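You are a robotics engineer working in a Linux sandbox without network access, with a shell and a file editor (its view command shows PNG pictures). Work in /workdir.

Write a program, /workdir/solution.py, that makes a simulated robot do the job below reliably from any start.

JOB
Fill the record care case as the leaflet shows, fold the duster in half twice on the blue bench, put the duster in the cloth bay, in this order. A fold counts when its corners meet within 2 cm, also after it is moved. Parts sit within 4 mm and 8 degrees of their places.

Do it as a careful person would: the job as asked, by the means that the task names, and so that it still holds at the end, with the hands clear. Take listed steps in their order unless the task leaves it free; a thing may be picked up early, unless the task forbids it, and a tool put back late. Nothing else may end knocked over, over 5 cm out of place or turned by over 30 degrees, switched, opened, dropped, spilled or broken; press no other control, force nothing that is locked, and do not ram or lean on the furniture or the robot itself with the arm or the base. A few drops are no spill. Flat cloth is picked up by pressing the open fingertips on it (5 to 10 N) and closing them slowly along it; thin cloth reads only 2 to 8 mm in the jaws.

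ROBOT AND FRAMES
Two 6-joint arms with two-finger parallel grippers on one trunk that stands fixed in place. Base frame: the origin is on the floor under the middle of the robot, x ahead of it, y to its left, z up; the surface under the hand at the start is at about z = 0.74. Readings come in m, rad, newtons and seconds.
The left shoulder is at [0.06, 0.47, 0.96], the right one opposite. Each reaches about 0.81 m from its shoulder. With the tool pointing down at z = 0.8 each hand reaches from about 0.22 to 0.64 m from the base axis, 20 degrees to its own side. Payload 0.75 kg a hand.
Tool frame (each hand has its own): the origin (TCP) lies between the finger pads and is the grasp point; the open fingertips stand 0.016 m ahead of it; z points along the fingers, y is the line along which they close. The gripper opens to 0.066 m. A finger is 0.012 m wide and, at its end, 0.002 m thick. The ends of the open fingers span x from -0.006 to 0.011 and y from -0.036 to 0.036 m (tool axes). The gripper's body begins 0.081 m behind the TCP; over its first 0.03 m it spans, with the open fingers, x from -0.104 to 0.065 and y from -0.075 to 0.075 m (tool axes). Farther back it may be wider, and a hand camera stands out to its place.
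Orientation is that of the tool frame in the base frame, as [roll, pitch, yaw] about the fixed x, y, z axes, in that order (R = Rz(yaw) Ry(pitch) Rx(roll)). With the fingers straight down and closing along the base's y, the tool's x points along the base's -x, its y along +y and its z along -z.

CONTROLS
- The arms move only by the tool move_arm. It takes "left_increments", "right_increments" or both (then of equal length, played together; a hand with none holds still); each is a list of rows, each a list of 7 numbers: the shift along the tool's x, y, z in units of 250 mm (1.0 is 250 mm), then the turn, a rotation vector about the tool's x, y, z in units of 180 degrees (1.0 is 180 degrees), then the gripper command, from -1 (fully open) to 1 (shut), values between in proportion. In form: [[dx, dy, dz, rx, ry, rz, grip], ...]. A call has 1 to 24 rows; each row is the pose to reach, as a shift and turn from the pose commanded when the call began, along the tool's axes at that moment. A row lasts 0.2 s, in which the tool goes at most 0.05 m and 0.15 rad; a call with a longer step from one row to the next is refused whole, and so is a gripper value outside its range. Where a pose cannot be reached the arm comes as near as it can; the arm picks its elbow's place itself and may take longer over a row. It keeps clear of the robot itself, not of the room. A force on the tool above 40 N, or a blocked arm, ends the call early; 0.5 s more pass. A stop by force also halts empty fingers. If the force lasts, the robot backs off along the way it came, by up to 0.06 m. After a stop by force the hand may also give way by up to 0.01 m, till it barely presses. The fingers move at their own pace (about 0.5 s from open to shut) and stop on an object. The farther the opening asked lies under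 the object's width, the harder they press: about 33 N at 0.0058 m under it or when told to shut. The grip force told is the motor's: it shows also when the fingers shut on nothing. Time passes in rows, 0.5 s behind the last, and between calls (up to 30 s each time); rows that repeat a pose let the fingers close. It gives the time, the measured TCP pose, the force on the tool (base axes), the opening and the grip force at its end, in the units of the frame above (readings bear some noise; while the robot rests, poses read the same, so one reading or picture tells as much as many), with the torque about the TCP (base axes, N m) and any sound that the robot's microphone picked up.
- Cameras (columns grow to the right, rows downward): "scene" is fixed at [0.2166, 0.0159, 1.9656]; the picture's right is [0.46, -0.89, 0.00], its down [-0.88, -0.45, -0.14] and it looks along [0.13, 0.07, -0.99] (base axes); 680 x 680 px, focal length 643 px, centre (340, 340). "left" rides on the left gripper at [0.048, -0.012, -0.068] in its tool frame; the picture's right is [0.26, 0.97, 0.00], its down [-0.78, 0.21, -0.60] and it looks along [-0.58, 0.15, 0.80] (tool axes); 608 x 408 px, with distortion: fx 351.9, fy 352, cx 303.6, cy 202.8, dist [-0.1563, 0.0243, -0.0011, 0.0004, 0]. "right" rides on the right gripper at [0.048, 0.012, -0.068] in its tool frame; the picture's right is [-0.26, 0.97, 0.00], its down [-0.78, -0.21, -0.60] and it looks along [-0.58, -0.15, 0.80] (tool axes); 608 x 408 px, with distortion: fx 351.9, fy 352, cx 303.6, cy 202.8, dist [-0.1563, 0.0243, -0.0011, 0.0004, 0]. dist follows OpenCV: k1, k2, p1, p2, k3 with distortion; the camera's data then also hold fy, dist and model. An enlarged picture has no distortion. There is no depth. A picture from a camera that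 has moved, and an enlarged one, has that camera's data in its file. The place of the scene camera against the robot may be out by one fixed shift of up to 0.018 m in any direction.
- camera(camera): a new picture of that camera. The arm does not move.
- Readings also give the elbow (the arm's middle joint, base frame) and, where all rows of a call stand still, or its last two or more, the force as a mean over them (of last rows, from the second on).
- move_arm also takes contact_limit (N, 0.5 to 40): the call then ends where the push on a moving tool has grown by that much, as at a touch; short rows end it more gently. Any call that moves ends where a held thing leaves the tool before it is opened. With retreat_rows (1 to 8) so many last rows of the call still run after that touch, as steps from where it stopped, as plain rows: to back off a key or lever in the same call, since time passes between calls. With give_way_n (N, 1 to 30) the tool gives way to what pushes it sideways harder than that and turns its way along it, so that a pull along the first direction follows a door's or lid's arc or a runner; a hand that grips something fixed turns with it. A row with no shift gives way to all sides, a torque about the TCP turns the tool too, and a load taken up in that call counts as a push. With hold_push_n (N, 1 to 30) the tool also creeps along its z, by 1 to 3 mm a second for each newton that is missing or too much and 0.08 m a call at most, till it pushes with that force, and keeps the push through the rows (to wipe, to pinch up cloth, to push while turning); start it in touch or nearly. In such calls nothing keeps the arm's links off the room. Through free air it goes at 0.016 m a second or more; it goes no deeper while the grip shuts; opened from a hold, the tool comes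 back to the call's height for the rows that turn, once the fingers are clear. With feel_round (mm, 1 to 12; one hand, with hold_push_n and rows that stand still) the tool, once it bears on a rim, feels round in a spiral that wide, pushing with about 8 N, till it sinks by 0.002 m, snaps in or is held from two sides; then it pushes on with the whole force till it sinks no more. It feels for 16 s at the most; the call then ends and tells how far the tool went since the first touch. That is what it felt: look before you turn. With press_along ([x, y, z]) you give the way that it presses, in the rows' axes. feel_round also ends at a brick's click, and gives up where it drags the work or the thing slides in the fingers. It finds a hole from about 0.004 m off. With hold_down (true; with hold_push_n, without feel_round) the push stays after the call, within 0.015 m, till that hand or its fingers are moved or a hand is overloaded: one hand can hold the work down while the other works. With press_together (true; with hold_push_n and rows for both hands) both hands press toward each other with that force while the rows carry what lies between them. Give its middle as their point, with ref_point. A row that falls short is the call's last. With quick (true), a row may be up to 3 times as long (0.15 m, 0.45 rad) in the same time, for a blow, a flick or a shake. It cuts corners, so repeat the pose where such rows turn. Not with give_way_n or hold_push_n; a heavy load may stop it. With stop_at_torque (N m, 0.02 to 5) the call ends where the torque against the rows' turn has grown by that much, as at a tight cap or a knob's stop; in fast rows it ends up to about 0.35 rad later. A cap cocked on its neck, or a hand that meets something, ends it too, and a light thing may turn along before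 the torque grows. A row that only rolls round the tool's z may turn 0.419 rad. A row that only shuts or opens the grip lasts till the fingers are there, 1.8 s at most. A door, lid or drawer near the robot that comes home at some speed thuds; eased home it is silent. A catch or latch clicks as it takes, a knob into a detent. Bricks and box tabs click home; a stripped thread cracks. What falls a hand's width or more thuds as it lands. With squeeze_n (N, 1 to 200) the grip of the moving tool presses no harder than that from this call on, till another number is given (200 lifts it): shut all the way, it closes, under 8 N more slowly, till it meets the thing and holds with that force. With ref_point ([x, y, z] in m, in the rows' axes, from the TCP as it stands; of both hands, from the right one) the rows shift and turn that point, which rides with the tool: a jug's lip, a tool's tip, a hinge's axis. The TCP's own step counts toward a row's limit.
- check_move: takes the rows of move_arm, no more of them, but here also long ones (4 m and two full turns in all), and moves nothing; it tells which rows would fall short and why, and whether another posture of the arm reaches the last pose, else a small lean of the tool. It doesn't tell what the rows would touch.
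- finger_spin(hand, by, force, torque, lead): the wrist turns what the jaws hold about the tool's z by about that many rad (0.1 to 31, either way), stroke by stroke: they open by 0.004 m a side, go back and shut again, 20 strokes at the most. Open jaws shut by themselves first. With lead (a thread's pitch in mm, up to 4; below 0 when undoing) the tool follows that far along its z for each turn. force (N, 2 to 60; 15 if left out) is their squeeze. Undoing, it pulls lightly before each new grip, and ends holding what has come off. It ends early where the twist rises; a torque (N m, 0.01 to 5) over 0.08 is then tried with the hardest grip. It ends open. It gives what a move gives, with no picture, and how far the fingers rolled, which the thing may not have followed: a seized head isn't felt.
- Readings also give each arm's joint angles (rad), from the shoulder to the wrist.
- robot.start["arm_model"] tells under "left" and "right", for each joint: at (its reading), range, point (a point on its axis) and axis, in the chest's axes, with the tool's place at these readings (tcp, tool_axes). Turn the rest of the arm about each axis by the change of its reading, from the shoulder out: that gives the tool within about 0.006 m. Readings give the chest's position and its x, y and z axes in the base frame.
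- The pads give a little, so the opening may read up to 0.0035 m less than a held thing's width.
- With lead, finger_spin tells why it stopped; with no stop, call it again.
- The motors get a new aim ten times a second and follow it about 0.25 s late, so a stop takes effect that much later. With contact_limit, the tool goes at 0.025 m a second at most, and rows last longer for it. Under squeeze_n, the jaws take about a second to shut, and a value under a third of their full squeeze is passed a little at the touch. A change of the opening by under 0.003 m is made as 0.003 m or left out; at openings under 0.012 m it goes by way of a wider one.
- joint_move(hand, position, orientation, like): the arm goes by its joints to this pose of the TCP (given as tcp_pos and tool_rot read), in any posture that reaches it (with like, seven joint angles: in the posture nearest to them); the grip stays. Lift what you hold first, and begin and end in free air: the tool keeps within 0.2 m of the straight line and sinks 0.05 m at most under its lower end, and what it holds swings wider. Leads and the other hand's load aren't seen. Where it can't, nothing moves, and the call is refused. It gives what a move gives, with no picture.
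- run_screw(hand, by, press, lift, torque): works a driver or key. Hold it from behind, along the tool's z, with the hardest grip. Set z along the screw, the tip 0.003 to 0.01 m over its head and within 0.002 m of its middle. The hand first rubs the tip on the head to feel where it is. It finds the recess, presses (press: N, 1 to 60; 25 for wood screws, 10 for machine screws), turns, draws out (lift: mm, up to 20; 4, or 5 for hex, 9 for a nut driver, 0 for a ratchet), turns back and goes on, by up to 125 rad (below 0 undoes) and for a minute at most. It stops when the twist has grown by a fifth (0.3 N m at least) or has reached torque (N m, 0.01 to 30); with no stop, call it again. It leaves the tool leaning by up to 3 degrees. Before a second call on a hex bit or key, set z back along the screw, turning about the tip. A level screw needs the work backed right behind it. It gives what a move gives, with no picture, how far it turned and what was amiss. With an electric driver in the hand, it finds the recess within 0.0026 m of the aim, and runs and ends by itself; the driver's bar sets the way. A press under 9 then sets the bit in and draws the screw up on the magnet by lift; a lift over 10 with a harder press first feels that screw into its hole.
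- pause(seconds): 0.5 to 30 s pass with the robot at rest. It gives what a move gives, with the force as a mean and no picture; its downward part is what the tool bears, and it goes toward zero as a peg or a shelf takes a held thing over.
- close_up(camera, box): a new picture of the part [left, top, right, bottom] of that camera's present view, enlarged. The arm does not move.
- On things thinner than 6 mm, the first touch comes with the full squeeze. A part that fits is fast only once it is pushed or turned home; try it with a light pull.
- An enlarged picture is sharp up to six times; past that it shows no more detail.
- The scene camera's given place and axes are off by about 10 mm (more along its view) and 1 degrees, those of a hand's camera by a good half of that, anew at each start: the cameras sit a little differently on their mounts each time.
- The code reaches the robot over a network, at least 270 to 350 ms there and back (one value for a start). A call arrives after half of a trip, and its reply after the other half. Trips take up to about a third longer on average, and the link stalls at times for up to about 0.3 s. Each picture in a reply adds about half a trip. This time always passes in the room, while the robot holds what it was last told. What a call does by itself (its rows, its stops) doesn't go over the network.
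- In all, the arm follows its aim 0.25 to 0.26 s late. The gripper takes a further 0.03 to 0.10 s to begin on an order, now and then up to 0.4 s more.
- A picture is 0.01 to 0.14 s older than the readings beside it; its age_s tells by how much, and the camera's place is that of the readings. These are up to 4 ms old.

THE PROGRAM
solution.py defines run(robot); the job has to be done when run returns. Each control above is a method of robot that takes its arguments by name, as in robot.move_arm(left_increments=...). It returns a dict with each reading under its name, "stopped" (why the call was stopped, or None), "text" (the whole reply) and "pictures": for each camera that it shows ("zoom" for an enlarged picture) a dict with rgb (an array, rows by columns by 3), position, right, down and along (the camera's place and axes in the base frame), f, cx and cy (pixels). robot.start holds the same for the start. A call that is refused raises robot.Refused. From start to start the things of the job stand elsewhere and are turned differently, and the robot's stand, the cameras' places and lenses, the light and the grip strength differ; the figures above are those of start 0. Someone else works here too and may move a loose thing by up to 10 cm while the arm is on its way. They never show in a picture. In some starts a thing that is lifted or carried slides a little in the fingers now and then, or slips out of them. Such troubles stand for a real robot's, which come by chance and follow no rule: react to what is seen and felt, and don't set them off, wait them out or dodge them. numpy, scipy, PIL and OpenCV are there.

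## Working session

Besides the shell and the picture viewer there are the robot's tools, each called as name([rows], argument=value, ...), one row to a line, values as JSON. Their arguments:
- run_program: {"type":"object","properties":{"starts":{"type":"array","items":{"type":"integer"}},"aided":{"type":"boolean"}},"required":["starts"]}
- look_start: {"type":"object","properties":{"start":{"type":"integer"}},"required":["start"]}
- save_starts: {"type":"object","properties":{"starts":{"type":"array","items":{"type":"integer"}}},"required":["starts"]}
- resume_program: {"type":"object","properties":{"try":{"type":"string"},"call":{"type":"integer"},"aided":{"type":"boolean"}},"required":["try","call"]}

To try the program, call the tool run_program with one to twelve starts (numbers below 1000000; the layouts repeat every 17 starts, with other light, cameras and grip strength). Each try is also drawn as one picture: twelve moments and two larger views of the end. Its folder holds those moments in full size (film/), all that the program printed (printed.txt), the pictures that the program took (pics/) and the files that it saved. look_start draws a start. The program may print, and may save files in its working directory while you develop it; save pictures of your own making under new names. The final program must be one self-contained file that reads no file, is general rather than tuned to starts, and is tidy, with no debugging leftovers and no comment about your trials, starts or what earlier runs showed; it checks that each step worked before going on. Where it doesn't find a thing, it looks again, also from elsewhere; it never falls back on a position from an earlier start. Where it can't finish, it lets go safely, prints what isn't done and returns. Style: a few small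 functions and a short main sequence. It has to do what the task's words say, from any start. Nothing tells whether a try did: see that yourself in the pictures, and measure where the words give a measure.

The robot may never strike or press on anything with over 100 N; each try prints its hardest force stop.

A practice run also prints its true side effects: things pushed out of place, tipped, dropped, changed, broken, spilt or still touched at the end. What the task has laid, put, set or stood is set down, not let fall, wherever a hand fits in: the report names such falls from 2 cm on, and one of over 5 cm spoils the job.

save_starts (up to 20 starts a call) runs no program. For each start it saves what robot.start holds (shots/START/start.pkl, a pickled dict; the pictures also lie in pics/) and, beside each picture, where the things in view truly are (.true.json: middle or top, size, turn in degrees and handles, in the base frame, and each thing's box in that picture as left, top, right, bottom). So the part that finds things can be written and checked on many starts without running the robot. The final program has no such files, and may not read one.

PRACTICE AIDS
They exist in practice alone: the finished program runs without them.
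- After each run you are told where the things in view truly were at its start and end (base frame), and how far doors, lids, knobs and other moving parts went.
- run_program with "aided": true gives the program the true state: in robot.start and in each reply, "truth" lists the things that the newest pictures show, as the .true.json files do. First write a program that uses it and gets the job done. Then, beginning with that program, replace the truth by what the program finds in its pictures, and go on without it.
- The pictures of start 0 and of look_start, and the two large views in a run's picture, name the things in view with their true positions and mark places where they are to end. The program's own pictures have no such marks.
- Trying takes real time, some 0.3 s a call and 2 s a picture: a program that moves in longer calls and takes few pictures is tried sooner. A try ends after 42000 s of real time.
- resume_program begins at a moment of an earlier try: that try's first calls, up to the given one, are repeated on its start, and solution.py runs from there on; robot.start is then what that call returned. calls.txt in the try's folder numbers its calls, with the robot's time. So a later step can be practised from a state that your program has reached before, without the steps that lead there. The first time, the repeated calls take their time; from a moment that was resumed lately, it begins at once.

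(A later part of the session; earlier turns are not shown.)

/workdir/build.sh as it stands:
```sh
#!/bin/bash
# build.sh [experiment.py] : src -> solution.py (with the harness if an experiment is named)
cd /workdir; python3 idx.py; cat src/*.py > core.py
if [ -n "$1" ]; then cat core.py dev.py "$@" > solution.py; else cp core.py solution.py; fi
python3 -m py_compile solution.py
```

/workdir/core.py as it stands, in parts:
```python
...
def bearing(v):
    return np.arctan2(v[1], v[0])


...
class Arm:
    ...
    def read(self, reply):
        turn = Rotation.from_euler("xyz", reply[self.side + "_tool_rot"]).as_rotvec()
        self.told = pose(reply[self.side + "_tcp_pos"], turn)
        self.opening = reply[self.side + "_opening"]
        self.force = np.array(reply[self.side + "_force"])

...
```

```bash
cd /workdir && cat src/60_cloth.py
```

```text
# ---------------------------------------------------------------- seeing the duster

SIDE = 0.2995
QUARTER_TURN = np.pi / 2
Patch = namedtuple("Patch", "area border")  # points all over the duster, and along its edge where that is not hidden


def yellow_patch(view, middle, half, faint=0.5):
    """The duster as the view shows it within half of a point, with what its sheen makes faint; None if it does not."""
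    cell = half / 280
    ticks = np.arange(-half, half, cell)
    points = lift(grid(middle[0] + ticks, middle[1] + ticks), middle[2]).reshape(len(ticks), len(ticks), 3)
    pixels = view.project(points)
    yellow, known = -view.tints(pixels)[..., 1], view.shows(pixels)
    _, labels = cv2.connectedComponents(cv2.morphologyEx(((yellow > faint) & known).astype(np.uint8), cv2.MORPH_OPEN, np.ones((3, 3))))
    area = ((np.bincount(labels.ravel(), (yellow > 0.8).ravel()) * cell ** 2 > 0.002)[labels] & (labels > 0)).astype(np.uint8)
    if not area.any():
        return None
    cv2.drawContours(area, cv2.findContours(area, cv2.RETR_EXTERNAL, cv2.CHAIN_APPROX_NONE)[0], -1, 1, -1)
    edge = cv2.morphologyEx(area, cv2.MORPH_GRADIENT, cv2.getStructuringElement(cv2.MORPH_CROSS, (3, 3)))
    return Patch(points[area > 0], points[edge & cv2.erode(known.astype(np.uint8), np.ones((7, 7)), borderValue=0) > 0])


def beside_case(scene, view):
    """The view with the case and its parts blanked out."""
    view = without(view, scene.places)
    hide(view, apply(scene.case, grid((-1, 1), (-1, 1), (0, 1)) * (*CASE, RIM)))
    return view


def four_corners(patch):
    """Corners of the straight sides that fit a patch, leftward round from the near right; None if a side is hidden."""
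    corners = cv2.boxPoints(cv2.minAreaRect(patch.area[:, :2].astype(np.float32))).astype(float)
    around = corners - corners.mean(0)
    corners, points = corners[np.argsort(np.arctan2(around[:, 1], around[:, 0]))], patch.border[:, :2]
    for width in (0.025, 0.012, 0.006):
        lines = []
        for start, end in zip(corners, np.roll(corners, -1, 0)):
            along, length = unit(end - start), np.linalg.norm(end - start)
            s, d = ((points - start) @ [[along[0], -along[1]], [along[1], along[0]]]).T
            side = (np.abs(d) < width) & (s > width) & (s < length - width)
            if side.sum() < 40 or np.ptp(s[side]) < 0.4 * length:
                return None
            dx, dy, x, y = cv2.fitLine(points[side].astype(np.float32) * 1000, cv2.DIST_HUBER, 0, 0.01, 0.001).ravel()
            lines.append(np.cross((x / 1000, y / 1000, 1), (dx, dy, 0)))
        crossings = np.cross(np.roll(lines, 1, 0), lines)
        corners = crossings[:, :2] / crossings[:, 2:]
    return lift(corners, BENCH)


def overlook(arm, point, distance, turn):
    """A pose from which the hand camera sees a point between the fingertips, from as nearly above as it can."""
    mount = MOUNTS[arm.side][:3, 3]
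    sight = unit(PAD - mount)
    for tilt in np.arange(-0.25, 0.9, 0.05):
        turned = tool((0, 0, 0), bearing(point - arm.foot[:3, 3]) + turn, tilt)
        T = pose(point - apply(turned, mount + distance * sight)) @ turned
        if arm.reaches(T) and arm.joints(T)[2] > 0.7:
            return T
    raise Unfinished("the %s hand has no view of the duster" % arm.side)


def find_duster(scene):
    """The duster in a new picture of the fixed camera."""
    view = View(scene.robot.camera(camera="scene")["pictures"]["scene"])
    view.T = scene.whole.T
    return yellow_patch(beside_case(scene, view), scene.case[:3, 3] + (0.1, 0.3, 0), 0.55)


def see_duster(scene, arm):
    """Its corners as this hand's camera sees them, looking from other sides where that is needed."""
    patch, arm.grip = find_duster(scene), OPEN
    for turn in (0, 0.7, -0.7, 1.4, -1.4):
        area = patch.area if patch else apply(scene.case, lift(grid((-0.1, 0.2), (0.2, 0.6)), 0))
        middle, size = (area.min(0) + area.max(0)) / 2, np.ptp(area, axis=0).max()
        travel(scene, arm, overlook(arm, middle, 0.25 + 0.75 * size, turn))
        patch = yellow_patch(beside_case(scene, arm.look()), middle, 0.6 * size + 0.08)
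        corners = patch and four_corners(patch)
        if corners is not None:
            park(scene, arm)
            return corners
    raise Unfinished("the duster's outline was not found")


def spans(corners):
    """Its two lengths away from the robot and its two lengths across."""
    return np.linalg.norm(corners[[[1, 2], [3, 2]]] - corners[[[0, 3], [0, 1]]], axis=-1)


def edge_touch(corners, side, inset):
    """The touch inside the middle of a side, heading inward; the sides are right, far, left and near."""
    start, end = corners[side], corners[(side + 1) % 4]
    inward = np.cross((0, 0, 1), unit(end - start))
    return np.r_[(start + end) / 2 + inset * inward, bearing(inward), 0, 0]


# ---------------------------------------------------------------- handling cloth
# A touch is where the fingertips are, their heading, and how they lean ahead and to the left (as tangents).

def touch_at(frame, x, y, z, yaw, ahead=0, left=0):
    return np.r_[apply(frame, (x, y, z)), heading(frame) + yaw, ahead, left]


def touching(touch):
    """The tool pose for a touch."""
    ahead, left = flat(0, 0, 0, touch[3])[:3, :2].T
    z = unit(touch[4] * ahead + touch[5] * left - (0, 0, 1))
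    y, T = unit(left - z * (left @ z)), np.eye(4)
    T[:3, :3] = np.c_[np.cross(y, z), y, z]
    return raised(pose(touch[:3]) @ T, 0.0085 * abs(T[2, 0])) @ pose(-PAD)


def present_touch(arm, near):
    """The touch of a hand as it stands, with its heading counted near to this angle."""
    T = arm.T
    yaw = bearing(T[:3, 1] - T[:3, 2] * T[2, 1] / T[2, 2]) - QUARTER_TURN
    lean = apply(flat(0, 0, 0, -yaw), T[:3, 2] / -T[2, 2])[:2]
    return np.r_[apply(raised(T, -0.0085 * abs(T[2, 0])), PAD), near + (yaw - near + np.pi) % (2 * np.pi) - np.pi, lean]


def reaching(arm, touch, level):
    """That pose, leaning farther where the arm's reach needs it; level keeps both fingertips at one height."""
    out = unit(apply(flat(0, 0, 0, -touch[3]), touch[:3] - arm.foot[:3, 3])[:2])
    against = min(out @ unit(touch[4:]), 0) * min(np.linalg.norm(touch[4:]) / 0.3, 1)
    more = np.sign(out) * (1, 0) if level else unit(out - against * unit(touch[4:]))
    for way, lean in product((more, out), np.tan(np.arange(0, 1.25, 0.01))):
        T = touching(touch + np.r_[0, 0, 0, 0, lean * way])
        if arm.joints(T)[2] > 0.7 and arm.joints(T)[1] < 1.15:
            return T
    raise Unfinished("the duster is out of the %s hand's reach" % arm.side)


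def joint_paths(routes, step, level=False):
    """Each arm's way along its route of touches, all in step."""
    legs = [np.linalg.norm(np.diff(route, axis=0) * np.repeat([1, 0.15], 3), axis=1) for route in routes.values()]
    marks = np.r_[0, np.cumsum(np.max(legs, axis=0))]
    ticks = np.linspace(0, marks[-1], int(marks[-1] / step) + 2)[1:]
    between = {arm: np.transpose([np.interp(ticks, marks, column) for column in np.transpose(route)]) for arm, route in routes.items()}
    return {arm: [arm.joints(reaching(arm, touch, level)) for touch in touches] for arm, touches in between.items()}


def pushing(aim, push):
    """The joint aim with as much more on the shoulder as makes the fingertips press by about push newtons."""
    return aim + (0, push * np.hypot(*forward(aim)[:2, 3]) / 150, 0, 0, 0, 0)


def press(scene, touches, opening, push):
    """Press the open fingertips on the cloth; gives the joint aims that keep them so."""
    poses, aims = {arm: reaching(arm, touch, True) for arm, touch in touches.items()}, {}
    if any(hand_room(scene, T, opening, None) < 0.001 for T in poses.values()):
        raise Unfinished("there is no room for the hand at the duster")
    for arm, T in poses.items():
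        arm.grip = opening
        travel(scene, arm, raised(T, 0.04))
        down = arm.leads([arm.joints(raised(T, height)) for height in np.linspace(0.036, 0, 13)], False)
        aims[arm] = down + [pushing(down[-1], push * share) for share in (0.5, 1, 1, 1)]
    play(aims)
    return {arm: rows[-1] for arm, rows in aims.items()}


def set_jaws(aims, openings):
    """Take the jaws through these openings at fixed aims. Cloth that shifts in them can end a call early."""
    for opening in openings:
        for arm in aims:
            arm.grip = opening
        for _ in range(2):
            with suppress(Retry):
                play({arm: [aim] for arm, aim in aims.items()})
                break


def holds_cloth(arm):
    return arm.grip == 0 and arm.opening > 0.0008


def carry(routes, step=0.015):
    """Take the pinched cloth from where the hands are along their routes."""
    paths = joint_paths({arm: [present_touch(arm, route[0][3]), *route] for arm, route in routes.items()}, step)
    for _ in range(4):
        try:
            play({arm: arm.leads(path, True) for arm, path in paths.items()})
            paths = None
        except Retry:
            done = sum(np.linalg.norm(np.array(path) - arm.q, axis=1) for arm, path in paths.items()).argmin()
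            paths = {arm: path[done:] for arm, path in paths.items()}
        if not all(map(holds_cloth, routes)):
            raise Retry("the duster is not in the jaws")
        if not paths:
            return
    raise Retry("an arm is held up")


def pinch(scene, touches, opening, push):
    """Press on the cloth, shut the jaws slowly along it and lift the fingertips clear."""
    aims = press(scene, touches, opening, push)
    set_jaws(aims, np.linspace(opening, 0, 11)[1:].tolist() + [0])
    carry({arm: [present_touch(arm, touch[3]) + (0, 0, 0.01, 0, 0, 0)] for arm, touch in touches.items()}, 0.004)


def release(scene, arms):
    """Open the jaws slowly where they are, and take the hands away."""
    set_jaws({arm: backward(inv(arm.shoulder) @ arm.aim) for arm in arms if arm.grip == 0}, (0.008, 0.014, 0.02))
    for arm in arms:
        arm.move(raised(arm.T, 0.04), step=0.006)
    for arm in arms:
        park(scene, arm)


def slide(scene, arm, start, goal):
    """Pull the cloth over the bench under the open fingertips."""
    press(scene, {arm: start}, OPEN, 3)
    path = [arm.q] + joint_paths({arm: [start, goal]}, 0.008, True)[arm]
    ways = np.clip(np.diff(path, axis=0) / 0.0012, -1, 1)
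    ways[:, 1] = 1
    aims = [pushing(arm.lead(q, way), 3) for q, way in zip(path[1:], ways)]
    play({arm: aims + aims[-1:]})
    release(scene, [arm])


# ---------------------------------------------------------------- folding the duster
# Both hands pinch the ends of the fold line and lift it, so that the halves hang side by side. They are laid down
# trailing, as a layer that is pushed keeps a wave; the second time they are drawn up over the bench's edge.
# The routes are the right hand's touches: in the folding frame for the folds, in the case's frame into the bay.

SPREAD = np.array([0.17, 0.19])  # the middle of the duster before it is folded
FIRST_FOLD = [
    (0.14, 0.065, 0.16, 1.27, 0.5, 0), (0.108, 0.095, 0.16, 0.97, 0.5, 0), (0.073, 0.145, 0.16, 0.67, 0.5, 0),
    (0.03, 0.213, 0.147, 0.3, 0.4, 0.1), (0.032, 0.173, 0.125, 0.23, 0.3, 0.1), (0.035, 0.129, 0.095, 0.15, 0.2, 0.1),
    (0.037, 0.092, 0.06, 0.08, 0.1, 0.1), (0.04, 0.063, 0.025, 0.03, 0.1, 0.1), (0.04, 0.043, 0.004, 0, 0.1, 0.1)]
SECOND_FOLD = [
    (-0.03, 0.061, 0.15, QUARTER_TURN, 0.5, 0.2), (-0.03, 0.061, 0.04, QUARTER_TURN, 0.5, 0.4),
    (0.02, 0.061, 0.012, QUARTER_TURN, 0.5, 0.3), (0.15, 0.061, 0.005, QUARTER_TURN, 0.5, 0.3)]
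INTO_BAY = [
    (-0.01, 0.215, 0.025, 1.37, 0.4, 0), (-0.045, 0.17, 0.06, 1.07, 0.4, 0), (-0.03, 0.11, 0.055, 1.17, 0.3, 0),
    (0.01, 0.055, 0.035, 1.37, 0.2, -0.1), (0.062, 0.025, 0.014, QUARTER_TURN, -0.3, -0.3)]


def folding_frame(scene, left, right):
    """A frame on the bench's near edge, between the arms and clear of the case's left wall."""
    leftmost = apply(scene.case, lift(outline(CASE, 0, 0.01)[0], 0))[:, 1].max()
    return flat(scene.edge, max(leftmost, (left.foot + right.foot)[1, 3] / 2 + 0.02), BENCH)


def next_pull(frame, corners):
    """The pull by one side that the open duster needs to lie flat and square where both hands reach it, if any."""
    slack, off = SIDE - spans(corners).min(1), SPREAD - apply(inv(frame), corners.mean(0))[:2]
    askew = abs(edge_touch(corners, 0, 0)[3] - QUARTER_TURN)
    if slack.max() < 0.011 and np.abs(off).max() < 0.015 and askew < 0.08:
        return None
    axis = slack.argmax() if slack.max() > 0.011 else np.abs(off).argmax()
    outward = np.eye(2)[axis] * np.sign(off[axis])
    start = edge_touch(corners, int(np.round(bearing(outward) / QUARTER_TURN) + 1) % 4, 0.04)
    goal = touch_at(frame, *SPREAD + (SIDE / 2 - 0.04) * outward, 0, bearing(-outward))
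    goal[:2] += outward * max(slack[axis] + 0.005 - (goal - start)[:2] @ outward, 0)
    for touch in (start, goal):
        touch[3] = (touch[3] + 0.75 * np.pi) % np.pi - 0.75 * np.pi
    return start, goal


def fold(scene, left, right, corners, route, leans, opening, push):
    """Fold the duster along the line from the middle of its right side to the middle of its left side."""
    touches = {right: edge_touch(see_duster(scene, right), 0, 0.012), left: edge_touch(corners, 2, 0.012)}
    touches[left][3] = touches[right][3]
    touches[right][4], touches[left][4] = leans
    pinch(scene, touches, opening, push)
    lifted = {arm: present_touch(arm, QUARTER_TURN) + (0, 0, 0.15, 0, 0, 0) for arm in touches}
    carry({arm: [touch] for arm, touch in lifted.items()})
    for arm, touch in lifted.items():
        arm.trim = arm.trim + arm.joints(reaching(arm, touch, False)) - arm.q
    width = np.linalg.norm((lifted[left] - lifted[right])[:2]) + 0.004
    route = [touch_at(folding_frame(scene, left, right), *touch) for touch in route]
    carry({right: route, left: [touch + (width * np.cos(touch[3]), width * np.sin(touch[3]), 0, 0, leans[1] - touch[4], 0) for touch in route]})
    release(scene, [left, right])


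def stow(scene, arm):
    """Pinch the closed corner, where all layers join, and draw the duster low over the wall into the bay."""
    corners = see_duster(scene, arm)
    across, inward = unit(corners[2] - corners[1]), unit(corners[0] - corners[1])
    pinch(scene, {arm: np.r_[corners[1] + 0.015 * across + 0.013 * inward, bearing(across), 0.3, 0]}, 0.046, 8)
    carry({arm: [touch_at(scene.case, *touch) for touch in INTO_BAY]})
    release(scene, [arm])


def in_bay(scene, arm):
    """Whether the hand's camera shows the duster inside the bay, no larger than a neat quarter."""
    middle = apply(scene.case, (*BAY[0], FLOOR + 0.004))
    arm.grip = OPEN
    travel(scene, arm, overlook(arm, middle + (0, 0.03, 0), 0.42, 0))
    patch = yellow_patch(without(arm.look(), scene.places), middle, 0.2, faint=0.65)
    park(scene, arm)
    if patch is None:
        return False
    size = cv2.minAreaRect(patch.area[:, :2].astype(np.float32))[1]
    return within(BAY, apply(inv(scene.case), patch.area)).min() > -0.006 and max(size) < SIDE / 2 + 0.02


def fold_and_stow(scene, left, right):
    """Look at the duster and take the next step with it, till it lies folded in the bay."""
    for _ in range(20):
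        try:
            corners = see_duster(scene, left)
            length, width = spans(corners).mean(1)
            if width < 0.7 * SIDE and length < 0.7 * SIDE:
                stow(scene, right)
                break
            if width < 0.7 * SIDE:
                fold(scene, left, right, corners, SECOND_FOLD, (0.5, -0.25), 0.045, 13)
            elif pull := next_pull(folding_frame(scene, left, right), corners):
                slide(scene, left, *pull)
            else:
                fold(scene, left, right, corners, FIRST_FOLD, (0.45, 0), 0.04, 8)
        except Retry:
            release(scene, [left, right])
    if not in_bay(scene, right):
        raise Unfinished("the duster does not lie folded in its bay")
```

```bash
cd /workdir && cat dev.py; echo ------; cat tr.py; echo ------; cat trc.py; echo -----; cat e41.py e44.py; cat sc.sh nt.sh fin.py
```

```text
# ======== development harness (not part of the final program)
import pickle, time, traceback, sys
LOG=[]; NOTE=open('notes.txt','w')
np.set_printoptions(precision=4,suppress=True,linewidth=200)
CLOCK=[0.0,0]
def note(*a): print('[%d %.0f]'%(CLOCK[1],CLOCK[0]),*a,file=NOTE,flush=True)
class Spy:
    def __init__(s,robot): s._r=robot; s.start=robot.start; s.Refused=robot.Refused; s.truth=robot.start.get('truth')
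    def __getattr__(s,name):
        f=getattr(s._r,name)
        def call(**kw):
            r=f(**kw); CLOCK[1]+=1; CLOCK[0]=r.get('clock',CLOCK[0]); s.last=r
            if r.get('truth'): s.truth=list({t['name']:t for t in (s.truth or [])+r['truth']}.values())
            LOG.append(dict(n=CLOCK[1],call=name,kw=kw,r={k:v for k,v in r.items() if k!='pictures'}))
            extra=[l for l in r['text'].split('\n') if not l.startswith(('clock','left_','right_','chest','taken')) and 'joints allow' not in l and 'times; it' not in l and 'stops so far' not in l]
            if r['stopped'] or extra: note('REPLY',name,*([r['stopped']] if r['stopped'] else extra))
            return r
        return call
VIEWS=[]
_vi=View.__init__
def _vinit(s,pic): _vi(s,pic); s.n=CLOCK[1]; VIEWS.append(s); s.meta={k:v for k,v in pic.items() if k!='rgb'}
View.__init__=_vinit
KEEP={}
def thing(robot,name): return [t for t in robot.truth if t['name']==name][0]
def harness(main):
    def run(robot):
        t0=time.process_time(); spy=Spy(robot)
        try: main(spy)
        except Exception: note(traceback.format_exc()); print(traceback.format_exc().splitlines()[-1][:150])
        finally:
            note('cpu',time.process_time()-t0)
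            pickle.dump(dict(log=LOG,keep=KEEP,start={k:v for k,v in robot.start.items() if k!='pictures'},views=[dict(n=v.n,T=v.T,bench=v.bench,meta=v.meta,hidden=np.packbits(v.hidden)) for v in VIEWS]),open('log.pkl','wb'))
    return run
import os, hashlib
def setup(robot,sides=('left','right')):
    """park, find the case, calibrate (cached between dev runs)"""
    arms={s:Arm(robot,s) for s in ('left','right')}
    for a in arms.values(): a.jump(a.parking())
    S=Scene(robot); KEEP['case']=S.case; note('case',S.case[:3,3],heading(S.case))
    for s in sides:
        a=arms[s]; calibrate(a,S.case); a.swing(a.parking()); KEEP[s+'_bench']=a.bench
        note(s,np.degrees(a.errors[:6]),a.errors[6:9]*1000,np.degrees(a.errors[9:12]),a.errors[12:15]*1000,np.degrees(a.errors[15:])); KEEP[s]=a.errors
    return S,arms['left'],arms['right']
def room(robot,S):
    """true base frame -> room frame"""
    c=thing(robot,'cloth bay'); return S.case@inv(flat(*c['top'][:2],BENCH,np.radians(c['yaw']+90))@pose((0,-0.084,0)))
def resumed(robot,pat):
    """arms and scene of an earlier try"""
    import glob
    D=pickle.load(open(sorted(glob.glob('/workdir/runs/%s*'%pat))[0]+'/log.pkl','rb')); now=robot.start
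    robot.start={**D['start'],**now}; arms=[Arm(robot,s) for s in ('left','right')]
    for a in arms: a.bench=KEEP[a.side+'_bench']=D['keep'].get(a.side+'_bench'); a.errors=KEEP[a.side]=D['keep'].get(a.side,np.zeros(18)); a.grip=0 if now[a.side+'_gripper_force']>5 else min(a.opening,OPEN)
    S=Scene.__new__(Scene); S.robot=robot; S.places={}; S.case=KEEP['case']=D['keep']['case']; v=D['views'][0]
    S.whole=View(dict(v['meta'],rgb=np.zeros((680,680,3),np.uint8))); VIEWS.pop(); S.whole.T=v['T']; KEEP['resumed']=pat; S.edge=S.case[0,3]-0.148
    for a in arms:
        last=[l for l in D['log'] if l['r'].get('clock')==now['clock']]
        a.aim=a.shoulder@forward(a.lead(a.q,0))
    return S,*arms
------

# tracing wrappers
def short(p): return ''.join(w[0] for w in p.name.split())
def mm(v): return (np.asarray(v)*1000).round(1)
def wrap(name,after=None,before=None,owner=None):
    f=getattr(owner,name) if owner else globals()[name]
    def g(*a,**k):
        if before: before(*a,**k)
        r=f(*a,**k)
        if after: after(r,*a,**k)
        return r
    if owner: setattr(owner,name,g)
    else: globals()[name]=g
FITS=KEEP.setdefault('fits',[]); LAST={}
def terr(a,p,T):
    if not a.robot.last.get('truth'): return ''
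    t=[t for t in a.robot.last['truth'] if t['name']==p.name]
    if not t: return 'nt'
    if 'W' not in LAST: LAST['W']=KEEP['case']@inv(flat(0.4,-0.355 if thing(a.robot,'blue bench')['top'][1]<0 else -0.155,BENCH))
    c=apply(LAST['W'],t[0]['centre']); e=apply(T,p.middle)-c; y=yaw_tool(a); KEEP.setdefault('truth',[]).append((CLOCK[1],p.name,c,t[0],a.T)); return 'TRUE-ERR',mm(apply(flat(0,0,0,-y),e)).tolist()
def yaw_tool(a): u=np.cross(a.T[:3,1],(0,0,1)); return np.arctan2(u[1],u[0])
def tiltof(T): return np.degrees(np.arccos(np.clip(abs(T[2,2]),0,1))).round(1)
wrap('plan_move',lambda r,S,arms,p: note('PLAN',short(r.part),r.put.__name__,r.grasp.arm.side,'cost %.2f'%r.cost,'tilt',tiltof(r.grasp.T),'at',mm(S.places[r.part][:2,3]),'to',mm(r.goal[:3,3]),'q',np.degrees(r.grasp.arm.joints(r.goal@inv(r.grasp.held))).round()))
def _fp(r,v,p,T,*a,**k):
    LAST['m']=max(r[1],LAST.get('m',0)) if LAST.get('n')==v.n else r[1]; LAST['n']=v.n
wrap('fit_part',_fp)
wrap('see_part',lambda r,S,a,p,g: (FITS.append((LAST['n'],p.name,r)),note(' see_part',mm((r-g)[:3,3]),'m %.2f'%LAST['m'],*terr(a,p,r))))
wrap('see_held',lambda r,v,a,p,h: (FITS.append((v.n,p.name,a.T@r)),note(' held',mm((a.T@r-a.T@h)[:3,3]),'tilt',tiltof(a.T@r),'m %.2f'%LAST['m'],'open',a.opening,*terr(a,p,a.T@r),'prior',*terr(a,p,a.T@h)[1:])))
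wrap('fit_case',lambda r,*a,**k: LAST.update(share=r[1]))
wrap('see_case',lambda r,S,v,g,pl: (FITS.append((v.n,'case',r)),note(' case',mm(apply(r,(0,-0.1,0))-apply(g,(0,-0.1,0))),'tilt',tiltof(r),'share %.2f'%LAST['share'])))
wrap('move',lambda r,a,*g,**k: note('  move',mm((a.T-g[-1])[:3,3]),'z',mm(a.T[2,3]-BENCH),'F',a.force),owner=Arm)
wrap('stay',lambda r,a,g,**k: note('  jaws',mm(g[-1]),mm(a.opening)),owner=Arm)
def _sv(r,S,arms):
    KEEP.setdefault('places',{})[[v.n for v in VIEWS if v.meta['f']>700][-1]]=(S.case,{p.name:T for p,T in S.places.items()})
    note('SURVEY',[(short(p),mm((inv(S.pocket(p))@S.places[p])[:2,3]).tolist()) for p in PARTS if support(S.case,S.places[p][:3,3])>BENCH],'case',mm(S.case[:2,3]),np.degrees(heading(S.case)).round(1))
wrap('survey',_sv)

wrap('withdraw',before=lambda S,a,p,h: note('RETRY',short(p),repr(sys.exc_info()[1])[:110],'open',a.opening,traceback.extract_tb(sys.exc_info()[2])[1].name if sys.exc_info()[2] else ''))
wrap('lower',lambda r,a,s,g,*k,**kw: note('  lower',mm(r),'z',mm(a.T[2,3]-BENCH),'F',a.force),owner=Arm)
wrap('sink',lambda r,*a: note('SINK',r))
------

# tracing wrappers for the cloth
def mm(v): return (np.asarray(v)*1000).round(1)
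def mi(v): return str((np.asarray(v)*1000).round().astype(int).tolist()).replace(' ','')
def wrap(name,after=None,before=None,owner=None):
    f=getattr(owner,name) if owner else globals()[name]
    def g(*a,**k):
        if before: before(*a,**k)
        r=f(*a,**k)
        if after: after(r,*a,**k)
        return r
    if owner: setattr(owner,name,g)
    else: globals()[name]=g
def truth_corners(robot,S): return apply(room(robot,S),np.array(thing(robot,'duster')['own_corners']))
def tcorners(S,label='',half=0.26,at=(0.02,0.26,0)):
    robot=S.robot; v=S.zoom(apply(S.case,at),half)
    if not robot.truth: return
    t=thing(robot,'duster'); c=truth_corners(robot,S); KEEP.setdefault('corners',{})[v.n]=c
    d=np.linalg.norm(c[:,None]-c,axis=-1)*1000
    note('TRUE',label,mi(apply(inv(S.case),c)),'d',d[np.triu_indices(4,1)].round().astype(int),'top',t['top_z']); return c
def variant(n):
    f='/workdir/cache/variant'; k=int(open(f).read()) if os.path.exists(f) else 0; open(f,'w').write(str(k+1)); note('VARIANT',k%n); return k%n
def packed(robot,pat,jump=True):
    S,L,R=resumed(robot,pat); S.places={p:S.pocket(p) for p in PARTS}; S.leaflet=None
    if jump:
        L.jump(L.parking()); R.jump(R.parking()); S.find_leaflet(S.zoom(apply(S.case,(0.15,0,0)),0.38))
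    return S,L,R
def _sd(r,S,a):
    extra=''
    if S.robot.truth:
        c=truth_corners(S.robot,S); d=np.linalg.norm(c[:,None,:2]-r[:,:2],axis=-1); extra='off '+mi(c[:,:2]-r[d.argmin(1),:2])
    note('see',a.side[0],mi(apply(inv(S.case),r)[:,:2]),'spans',mi(spans(r)),extra)
wrap('see_duster',_sd)
wrap('release',lambda r,S,arms: tcorners(S,'released'))
wrap('pinch',lambda r,S,t,o,p: note('pinched',[(a.side[0],mm(a.opening).item()) for a in t]))
wrap('press',lambda r,S,t,o,p: note('pressed',[(a.side[0],mi(present_touch(a,0)[:3]-t[a][:3]),'roll',round(a.T[2,1],3),'lean',present_touch(a,0)[4].round(2).item(),a.force[2].round().item()) for a in t]))
wrap('slide',before=lambda S,a,s,g: note('slide',mi(apply(inv(S.case),s[:3])),s[3].round(2),'->',mi(apply(inv(S.case),g[:3])),g[3].round(2)))
wrap('in_bay',lambda r,S,a: (tcorners(S,'END',0.16,(0,0.06,0)),note('IN_BAY',r)))
wrap('release',before=lambda S,arms: sys.exc_info()[1] and note('RETRY cloth',repr(sys.exc_info()[1])[:100],[a.opening for a in arms]))
def which(robot):
    """the run whose log holds the moment that is resumed"""
    import glob
    I=pickle.load(open('/workdir/cache/index.pkl','rb')); I.pop('done'); r=robot.start
    K=np.array([np.r_[k[0]/1000,k[1],k[2]] for k in I]); return list(I.values())[np.linalg.norm(K-np.r_[r['clock']/1000,r['left_tcp_pos'],r['right_tcp_pos']],axis=1).argmin()]
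def tips(S,*arms): return [mi(apply(inv(S.case),present_touch(a,0)[:3])) for a in arms]
SC=[]
wrap('fold_and_stow',before=lambda S,L,R: SC.append(S))
def _carry(r,routes,*a):
    S=SC and SC[-1]
    if S and S.robot.truth and len(routes)==2 and min(a.T[2,3] for a in routes)>BENCH+0.1:
        S.robot.camera(camera='scene'); note('LIFTED',*tips(S,*routes),mi(apply(inv(S.case),truth_corners(S.robot,S))))
wrap('carry',_carry)
-----
def main(robot):
    S,L,R=setup(robot); pack(S,[L,R]); note('PACKED'); fold_and_stow(S,L,R); note('DONE')
run=harness(main)
def main(robot):
    S,L,R=packed(robot,which(robot)); note('PACKED'); fold_and_stow(S,L,R); note('DONE')
run=harness(main)
#!/bin/bash
# sc.sh RUN : cloth summary
for d in /workdir/runs/$1*; do echo "== $(basename $d) packing: $(grep -c PLAN $d/notes.txt) moves, $(grep -c 'SINK False' $d/notes.txt) misses, retries: $(grep 'RETRY' $d/notes.txt | grep -v 'RETRY cloth' | sed -E 's/.*RETRY //; s/Retry\(//; s/ open.*//' | cut -c1-50 | tr '\n' ';')"
sed -n '/PACKED/,$p' $d/notes.txt | grep -E "^\[.*(PACKED|slide|pinched|TRUE|RETRY|REPLY|IN_BAY|DONE)" | grep -v "left the tool" | awk '/slide/{s=1; printf "slide; "; next} /TRUE/&&s{s=0; next} {print}' | sed -E "s/^\[([0-9]+) [0-9]+\]/\1/; s/TRUE (released|END) .* d /\1 /; s/[(),']//g; s/  +/ /g" | cut -c1-100 | tr '\n' ';'; echo; grep -E "Error|\.Unfinished|\.Retry" $d/notes.txt | cut -c1-150; done
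#!/bin/bash
# nt.sh [count] [pattern] : notes of the newest runs
for d in $(ls -d /workdir/runs/* | tail -${1:-1}); do echo == $(basename $d); grep -v "left the tool\|cpu\|^  \|Traceback" $d/notes.txt | grep -E "${2:-.}" | sed 's/np.float64//g' | cut -c1-${W:-170}; done
# fin.py RUN : final truth of aided runs, relative to the case
from tools import *
import sys
for d in rd(sys.argv[1]):
    D=load(d); tr={}
    for l in D['log']:
        for t in l['r'].get('truth') or []: tr[t['name']]=t
    if not tr: continue
    c=tr['cloth bay']; C=flat(*c['top'][:2],BENCH,np.radians(c['yaw']+90))@pose((0,-0.084,0)); bad=[]
    for p in PARTS:
        e=(apply(inv(C),tr[p.name]['centre'])-np.r_[POCKETS[p.name][0],FLOOR+p.height/2])*1000
        if np.linalg.norm(e[:2])>3.2 or abs(e[2])>1.6 or tr[p.name]['tilt']>3: bad.append((p.name,e.round().tolist(),tr[p.name]['tilt']))
    print(d.split('_')[-1],'case',C[:2,3].round(3),c['yaw'],bad or 'packed')
```

```bash
cd /workdir && python3 - <<'E'
s=open('src/60_cloth.py').read()
s=s.replace("0.015 * across + 0.013 * inward, bearing(across), 0.3, 0]}, 0.046, 8)","0.015 * across + 0.006 * inward, bearing(across), 0.3, 0]}, 0.034, 8)")
open('src/60_cloth.py','w').write(s)
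E
./build.sh tr.py trc.py e41.py
```

```text
(no output)
```

run_program(starts=[0,1,2,3,4,5,6,7,8], aided=true)

```text
start 0: the program ran to its end; ended at 1244 s after 484 calls; force stops 0; side effects: none; picture: runs/091_start0/film.png
truly, at the start (base frame, m): wash bottle middle [0.678, -0.133, 0.788], turned -106.0 degrees; stylus fluid bottle middle [0.601, -0.178, 0.771], turned -86.0 degrees; stylus brush middle [0.559, -0.227, 0.761], turned -109.0 degrees; record weight middle [0.553, -0.098, 0.762], turned -86.0 degrees; single adapter middle [0.544, -0.159, 0.754], turned -90.0 degrees; bubble level middle [0.65, -0.189, 0.753], turned -57.0 degrees; record brush middle [0.554, 0.023, 0.755], turned -112.0 degrees; spare stylus pod middle [0.63, -0.328, 0.756], turned -48.0 degrees; duster middle [0.47, 0.271, 0.742], its own corners [[0.301, 0.39, 0.741], [0.341, 0.115, 0.741], [0.637, 0.146, 0.741], [0.594, 0.438, 0.741]], 98% lying open; blue bench top [0.625, 0.1, 0.74], turned -90.0 degrees; cloth bay top [0.4, -0.071, 0.746], turned -90.0 degrees; record care case middle [0.4, -0.155, 0.755], turned -90.0 degrees
truly, at the end (base frame, m): wash bottle middle [0.464, -0.201, 0.794], turned -167.0 degrees; stylus fluid bottle middle [0.465, -0.256, 0.777], turned -117.0 degrees; stylus brush middle [0.465, -0.308, 0.767], turned -34.0 degrees; record weight middle [0.398, -0.203, 0.768], turned -86.0 degrees; single adapter middle [0.398, -0.264, 0.76], turned -58.0 degrees; bubble level middle [0.398, -0.312, 0.759], turned -149.0 degrees; record brush middle [0.333, -0.224, 0.761], turned -90.0 degrees; spare stylus pod middle [0.333, -0.309, 0.762], turned -180.0 degrees; duster middle [0.399, -0.071, 0.749],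 its own corners [[0.333, 0.007, 0.747], [0.331, -0.001, 0.75], [0.33, 0.0, 0.748], [0.332, 0.001, 0.747]], 25% lying open; blue bench top [0.625, 0.1, 0.74], turned -90.0 degrees; cloth bay top [0.398, -0.071, 0.746], turned -90.0 degrees

start 1: the program ran to its end; ended at 454 s after 169 calls; force stops 0; side effects: none; picture: runs/091_start1/film.png
truly, at the start (base frame, m): wash bottle middle [0.651, -0.145, 0.788], turned -109.0 degrees; stylus fluid bottle middle [0.596, -0.24, 0.771], turned -86.0 degrees; stylus brush middle [0.539, -0.373, 0.761], turned -102.0 degrees; record weight middle [0.619, -0.073, 0.762], turned -94.0 degrees; single adapter middle [0.542, -0.129, 0.754], turned -108.0 degrees; bubble level middle [0.643, -0.209, 0.753], turned -93.0 degrees; record brush middle [0.581, 0.018, 0.755], turned -45.0 degrees; spare stylus pod middle [0.547, -0.258, 0.756], turned -78.0 degrees; duster middle [0.47, 0.271, 0.742], its own corners [[0.301, 0.39, 0.741], [0.341, 0.115, 0.741], [0.637, 0.146, 0.741], [0.594, 0.438, 0.741]], 98% lying open; blue bench top [0.625, 0.1, 0.74], turned -90.0 degrees; cloth bay top [0.4, -0.071, 0.746], turned -90.0 degrees
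truly, at the end (base frame, m): wash bottle middle [0.651, -0.145, 0.788], turned -109.0 degrees; stylus fluid bottle middle [0.596, -0.24, 0.771], turned -86.0 degrees; stylus brush middle [0.539, -0.373, 0.761], turned -102.0 degrees; record weight middle [0.399, -0.204, 0.768], turned -109.0 degrees; single adapter middle [0.401, -0.263, 0.76], turned -48.0 degrees; bubble level middle [0.401, -0.312, 0.759], turned 148.0 degrees; record brush middle [0.333, -0.225, 0.761], turned -90.0 degrees; spare stylus pod middle [0.334, -0.308, 0.762], turned -1.0 degrees; duster middle [0.47, 0.271, 0.742], its own corners [[0.301, 0.39, 0.741], [0.341, 0.115, 0.741], [0.637, 0.146, 0.741], [0.594, 0.438, 0.741]], 98% lying open; blue bench top [0.625, 0.1, 0.74], turned -90.0 degrees; cloth bay top [0.4, -0.07, 0.746], turned -90.0 degrees
<run_path>.Unfinished: the record brush is out of reach

start 2: the program ran to its end; ended at 1280 s after 482 calls; force stops 0; side effects: none; picture: runs/091_start2/film.png
truly, at the start (base frame, m): wash bottle middle [0.595, -0.103, 0.788], turned -98.0 degrees; stylus fluid bottle middle [0.651, -0.128, 0.771], turned -69.0 degrees; stylus brush middle [0.581, -0.349, 0.761], turned -61.0 degrees; record weight middle [0.64, -0.028, 0.762], turned -97.0 degrees; single adapter middle [0.561, -0.18, 0.754], turned -74.0 degrees; bubble level middle [0.638, -0.187, 0.753], turned -108.0 degrees; record brush middle [0.568, 0.007, 0.755], turned -88.0 degrees; spare stylus pod middle [0.586, -0.261, 0.756], turned -70.0 degrees; duster middle [0.47, 0.271, 0.742], its own corners [[0.301, 0.39, 0.741], [0.341, 0.115, 0.741], [0.637, 0.146, 0.741], [0.594, 0.438, 0.741]], 98% lying open; blue bench top [0.625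, 0.1, 0.74], turned -90.0 degrees; cloth bay top [0.4, -0.071, 0.746], turned -90.0 degrees; record care case middle [0.4, -0.155, 0.755], turned -90.0 degrees
truly, at the end (base frame, m): wash bottle middle [0.467, -0.199, 0.794], turned -97.0 degrees; stylus fluid bottle middle [0.467, -0.255, 0.777], turned -129.0 degrees; stylus brush middle [0.468, -0.307, 0.767], turned -16.0 degrees; record weight middle [0.402, -0.203, 0.768], turned -97.0 degrees; single adapter middle [0.401, -0.264, 0.76], turned -12.0 degrees; bubble level middle [0.401, -0.312, 0.759], turned 133.0 degrees; record brush middle [0.335, -0.225, 0.761], turned -89.0 degrees; spare stylus pod middle [0.335, -0.308, 0.762], turned 0.0 degrees; duster middle [0.353, 0.141, 0.743], its own corners [[0.274, 0.202, 0.741], [0.274, 0.199, 0.743], [0.273, 0.2, 0.742], [0.274, 0.199, 0.741]], 26% lying open; blue bench top [0.625, 0.1, 0.74], turned -90.0 degrees; cloth bay top [0.401, -0.07, 0.746], turned -90.0 degrees
<run_path>.Unfinished: there is no room for the hand at the duster

start 3: the program ran to its end; ended at 1067 s after 411 calls; force stops 0; side effects: none; picture: runs/091_start3/film.png
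truly, at the start (base frame, m): wash bottle middle [0.613, -0.144, 0.788], turned -91.0 degrees; stylus fluid bottle middle [0.612, -0.245, 0.771], turned -79.0 degrees; stylus brush middle [0.549, -0.333, 0.761], turned -105.0 degrees; record weight middle [0.571, -0.071, 0.762], turned -89.0 degrees; single adapter middle [0.557, -0.194, 0.754], turned -79.0 degrees; bubble level middle [0.56, -0.271, 0.753], turned -114.0 degrees; record brush middle [0.599, 0.037, 0.755], turned -92.0 degrees; spare stylus pod middle [0.618, -0.326, 0.756], turned -89.0 degrees; duster middle [0.47, 0.271, 0.742], its own corners [[0.301, 0.39, 0.741], [0.341, 0.115, 0.741], [0.637, 0.146, 0.741], [0.594, 0.438, 0.741]], 98% lying open; blue bench top [0.625, 0.1, 0.74], turned -90.0 degrees; cloth bay top [0.4, -0.071, 0.746], turned -90.0 degrees; record care case middle [0.4, -0.155, 0.755], turned -90.0 degrees
truly, at the end (base frame, m): wash bottle middle [0.465, -0.201, 0.794], turned -45.0 degrees; stylus fluid bottle middle [0.466, -0.256, 0.777], turned -79.0 degrees; stylus brush middle [0.466, -0.309, 0.767], turned -14.0 degrees; record weight middle [0.401, -0.204, 0.768], turned -43.0 degrees; single adapter middle [0.401, -0.265, 0.76], turned 12.0 degrees; bubble level middle [0.399, -0.314, 0.759], turned -24.0 degrees; record brush middle [0.334, -0.224, 0.761], turned 90.0 degrees; spare stylus pod middle [0.334, -0.308, 0.762], turned -180.0 degrees; duster middle [0.403, -0.059, 0.752], its own corners [[0.341, 0.024, 0.762], [0.339, -0.009, 0.75], [0.331, -0.007, 0.749], [0.341, 0.024, 0.764]], 27% lying open; blue bench top [0.625, 0.1, 0.74], turned -90.0 degrees; cloth bay top [0.4, -0.071, 0.746], turned -90.0 degrees
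<run_path>.Unfinished: the duster does not lie folded in its bay

start 4: the program ran to its end; ended at 1127 s after 421 calls; force stops 0; side effects: none; picture: runs/091_start4/film.png
truly, at the start (base frame, m): wash bottle middle [0.652, -0.155, 0.788], turned -71.0 degrees; stylus fluid bottle middle [0.707, -0.162, 0.771], turned -68.0 degrees; stylus brush middle [0.587, -0.321, 0.761], turned -76.0 degrees; record weight middle [0.635, -0.061, 0.762], turned -55.0 degrees; single adapter middle [0.554, -0.172, 0.754], turned -95.0 degrees; bubble level middle [0.549, -0.273, 0.753], turned -105.0 degrees; record brush middle [0.542, -0.004, 0.755], turned -98.0 degrees; spare stylus pod middle [0.631, -0.255, 0.756], turned -56.0 degrees; duster middle [0.47, 0.271, 0.742], its own corners [[0.301, 0.39, 0.741], [0.341, 0.115, 0.741], [0.637, 0.146, 0.741], [0.594, 0.439, 0.741]], 98% lying open; blue bench top [0.625, 0.1, 0.74], turned -90.0 degrees; cloth bay top [0.4, -0.071, 0.746], turned -90.0 degrees; record care case middle [0.4, -0.155, 0.755], turned -90.0 degrees
truly, at the end (base frame, m): wash bottle middle [0.466, -0.2, 0.794], turned 5.0 degrees; stylus fluid bottle middle [0.467, -0.257, 0.777], turned -8.0 degrees; stylus brush middle [0.467, -0.31, 0.767], turned -61.0 degrees; record weight middle [0.4, -0.205, 0.768], turned -24.0 degrees; single adapter middle [0.4, -0.264, 0.76], turned -19.0 degrees; bubble level middle [0.4, -0.314, 0.759], turned -45.0 degrees; record brush middle [0.335, -0.225, 0.761], turned -90.0 degrees; spare stylus pod middle [0.334, -0.31, 0.762], turned -179.0 degrees; duster middle [0.414, -0.059, 0.753], its own corners [[0.372, 0.014, 0.75], [0.358, 0.019, 0.752], [0.35, 0.021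, 0.749], [0.35, 0.017, 0.747]], 25% lying open; blue bench top [0.625, 0.1, 0.74], turned -90.0 degrees; cloth bay top [0.4, -0.071, 0.746], turned -90.0 degrees
<run_path>.Unfinished: the duster does not lie folded in its bay

start 5: the program ran to its end; ended at 1206 s after 452 calls; force stops 0; side effects: none; picture: runs/091_start5/film.png
truly, at the start (base frame, m): wash bottle middle [0.644, -0.158, 0.788], turned -56.0 degrees; stylus fluid bottle middle [0.667, -0.229, 0.771], turned -64.0 degrees; stylus brush middle [0.55, -0.337, 0.761], turned -75.0 degrees; record weight middle [0.561, -0.075, 0.762], turned -99.0 degrees; single adapter middle [0.563, -0.152, 0.754], turned -68.0 degrees; bubble level middle [0.612, -0.238, 0.753], turned -85.0 degrees; record brush middle [0.574, 0.059, 0.755], turned -74.0 degrees; spare stylus pod middle [0.642, -0.331, 0.756], turned -52.0 degrees; duster middle [0.47, 0.271, 0.742], its own corners [[0.301, 0.39, 0.741], [0.341, 0.115, 0.741], [0.637, 0.146, 0.741], [0.594, 0.438, 0.741]], 98% lying open; blue bench top [0.625, 0.1, 0.74], turned -90.0 degrees; cloth bay top [0.4, -0.071, 0.746], turned -90.0 degrees; record care case middle [0.4, -0.155, 0.755], turned -90.0 degrees
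truly, at the end (base frame, m): wash bottle middle [0.465, -0.201, 0.794], turned -101.0 degrees; stylus fluid bottle middle [0.467, -0.258, 0.777], turned -127.0 degrees; stylus brush middle [0.466, -0.31, 0.767], turned 14.0 degrees; record weight middle [0.399, -0.204, 0.768], turned -69.0 degrees; single adapter middle [0.401, -0.264, 0.76], turned -24.0 degrees; bubble level middle [0.399, -0.312, 0.759], turned 154.0 degrees; record brush middle [0.334, -0.225, 0.761], turned -90.0 degrees; spare stylus pod middle [0.333, -0.309, 0.762], turned 180.0 degrees; duster middle [0.378, 0.139, 0.742], its own corners [[0.285, 0.171, 0.741], [0.285, 0.177, 0.743], [0.283, 0.178, 0.742], [0.284, 0.165, 0.741]], 27% lying open; blue bench top [0.625, 0.1, 0.74], turned -90.0 degrees; cloth bay top [0.4, -0.071, 0.746], turned -90.0 degrees
<run_path>.Unfinished: there is no room for the hand at the duster

start 6: the program ran to its end; ended at 1053 s after 401 calls; force stops 0; side effects: none; picture: runs/091_start6/film.png
truly, at the start (base frame, m): wash bottle middle [0.654, -0.119, 0.788], turned -104.0 degrees; stylus fluid bottle middle [0.691, -0.204, 0.771], turned -108.0 degrees; stylus brush middle [0.551, -0.305, 0.761], turned -102.0 degrees; record weight middle [0.633, -0.049, 0.762], turned -87.0 degrees; single adapter middle [0.566, -0.147, 0.754], turned -69.0 degrees; bubble level middle [0.608, -0.239, 0.753], turned -111.0 degrees; record brush middle [0.545, -0.042, 0.755], turned -100.0 degrees; spare stylus pod middle [0.548, -0.225, 0.756], turned -54.0 degrees; duster middle [0.47, 0.271, 0.742], its own corners [[0.301, 0.39, 0.741], [0.341, 0.115, 0.741], [0.637, 0.146, 0.741], [0.594, 0.438, 0.741]], 98% lying open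; blue bench top [0.625, 0.1, 0.74], turned -90.0 degrees; cloth bay top [0.4, -0.071, 0.746], turned -90.0 degrees; record care case middle [0.4, -0.155, 0.755], turned -90.0 degrees
truly, at the end (base frame, m): wash bottle middle [0.466, -0.202, 0.794], turned 0.0 degrees; stylus fluid bottle middle [0.466, -0.256, 0.777], turned -170.0 degrees; stylus brush middle [0.465, -0.309, 0.767], turned -13.0 degrees; record weight middle [0.4, -0.204, 0.768], turned -54.0 degrees; single adapter middle [0.4, -0.263, 0.76], turned -10.0 degrees; bubble level middle [0.4, -0.313, 0.759], turned 138.0 degrees; record brush middle [0.333, -0.225, 0.761], turned 90.0 degrees; spare stylus pod middle [0.333, -0.308, 0.762], turned 1.0 degrees; duster middle [0.396, -0.07, 0.748], its own corners [[0.33, 0.005, 0.747], [0.324, -0.003, 0.749], [0.323, -0.001, 0.748], [0.327, 0.003, 0.747]], 27% lying open; blue bench top [0.625, 0.1, 0.74], turned -90.0 degrees; cloth bay top [0.4, -0.071, 0.746], turned -90.0 degrees

start 7: the program ran to its end; ended at 1220 s after 471 calls; force stops 0; side effects: none; picture: runs/091_start7/film.png
truly, at the start (base frame, m): wash bottle middle [0.683, -0.301, 0.788], turned -70.0 degrees; stylus fluid bottle middle [0.623, -0.301, 0.771], turned -59.0 degrees; stylus brush middle [0.65, -0.492, 0.761], turned -99.0 degrees; record weight middle [0.635, -0.212, 0.762], turned -78.0 degrees; single adapter middle [0.541, -0.311, 0.754], turned -95.0 degrees; bubble level middle [0.613, -0.451, 0.753], turned -89.0 degrees; record brush middle [0.543, -0.22, 0.755], turned -88.0 degrees; spare stylus pod middle [0.684, -0.413, 0.756], turned -61.0 degrees; duster middle [0.47, 0.071, 0.742], its own corners [[0.301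, 0.19, 0.741], [0.341, -0.085, 0.741], [0.637, -0.054, 0.741], [0.594, 0.238, 0.741]], 98% lying open; blue bench top [0.625, -0.1, 0.74], turned -90.0 degrees; cloth bay top [0.4, -0.271, 0.746], turned -90.0 degrees; record care case middle [0.4, -0.355, 0.755], turned -90.0 degrees
truly, at the end (base frame, m): wash bottle middle [0.466, -0.4, 0.794], turned -130.0 degrees; stylus fluid bottle middle [0.468, -0.457, 0.777], turned -89.0 degrees; stylus brush middle [0.467, -0.508, 0.767], turned 171.0 degrees; record weight middle [0.401, -0.404, 0.768], turned 11.0 degrees; single adapter middle [0.401, -0.464, 0.76], turned -155.0 degrees; bubble level middle [0.401, -0.513, 0.759], turned -149.0 degrees; record brush middle [0.334, -0.426, 0.761], turned 90.0 degrees; spare stylus pod middle [0.335, -0.51, 0.762], turned 1.0 degrees; duster middle [0.394, 0.133, 0.743], its own corners [[0.305, 0.17, 0.741], [0.309, 0.18, 0.743], [0.3, 0.174, 0.742], [0.303, 0.168, 0.741]], 26% lying open; blue bench top [0.625, -0.1, 0.74], turned -90.0 degrees; cloth bay top [0.4, -0.271, 0.746], turned -90.0 degrees
<run_path>.Unfinished: the duster is out of the right hand's reach

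start 8: the program ran to its end; ended at 943 s after 354 calls; force stops 0; side effects: none; picture: runs/091_start8/film.png
truly, at the start (base frame, m): wash bottle middle [0.616, -0.142, 0.788], turned -70.0 degrees; stylus fluid bottle middle [0.6, -0.244, 0.771], turned -57.0 degrees; stylus brush middle [0.507, -0.371, 0.761], turned -93.0 degrees; record weight middle [0.55, -0.088, 0.762], turned -85.0 degrees; single adapter middle [0.551, -0.167, 0.754], turned -82.0 degrees; bubble level middle [0.548, -0.248, 0.753], turned -85.0 degrees; record brush middle [0.567, 0.009, 0.755], turned -91.0 degrees; spare stylus pod middle [0.62, -0.322, 0.756], turned -108.0 degrees; duster middle [0.47, 0.271, 0.742], its own corners [[0.301, 0.39, 0.741], [0.341, 0.115, 0.741], [0.637, 0.146, 0.741], [0.594, 0.438, 0.741]], 98% lying open; blue bench top [0.625, 0.1, 0.74], turned -90.0 degrees; cloth bay top [0.4, -0.071, 0.746], turned -90.0 degrees; record care case middle [0.4, -0.155, 0.755], turned -90.0 degrees
truly, at the end (base frame, m): wash bottle middle [0.466, -0.2, 0.794], turned -100.0 degrees; stylus fluid bottle middle [0.467, -0.256, 0.777], turned -58.0 degrees; stylus brush middle [0.465, -0.309, 0.767], turned 58.0 degrees; record weight middle [0.4, -0.204, 0.768], turned -40.0 degrees; single adapter middle [0.399, -0.263, 0.76], turned -21.0 degrees; bubble level middle [0.4, -0.312, 0.759], turned 5.0 degrees; record brush middle [0.334, -0.225, 0.761], turned 90.0 degrees; spare stylus pod middle [0.334, -0.309, 0.762], turned 90.0 degrees; duster middle [0.348, 0.144, 0.743], its own corners [[0.276, 0.198, 0.741], [0.27, 0.212, 0.742], [0.269, 0.213, 0.741], [0.271, 0.201, 0.741]], 26% lying open; blue bench top [0.625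, 0.1, 0.74], turned -90.0 degrees; cloth bay top [0.4, -0.071, 0.746], turned -90.0 degrees
<run_path>.Unfinished: there is no room for the hand at the duster
```

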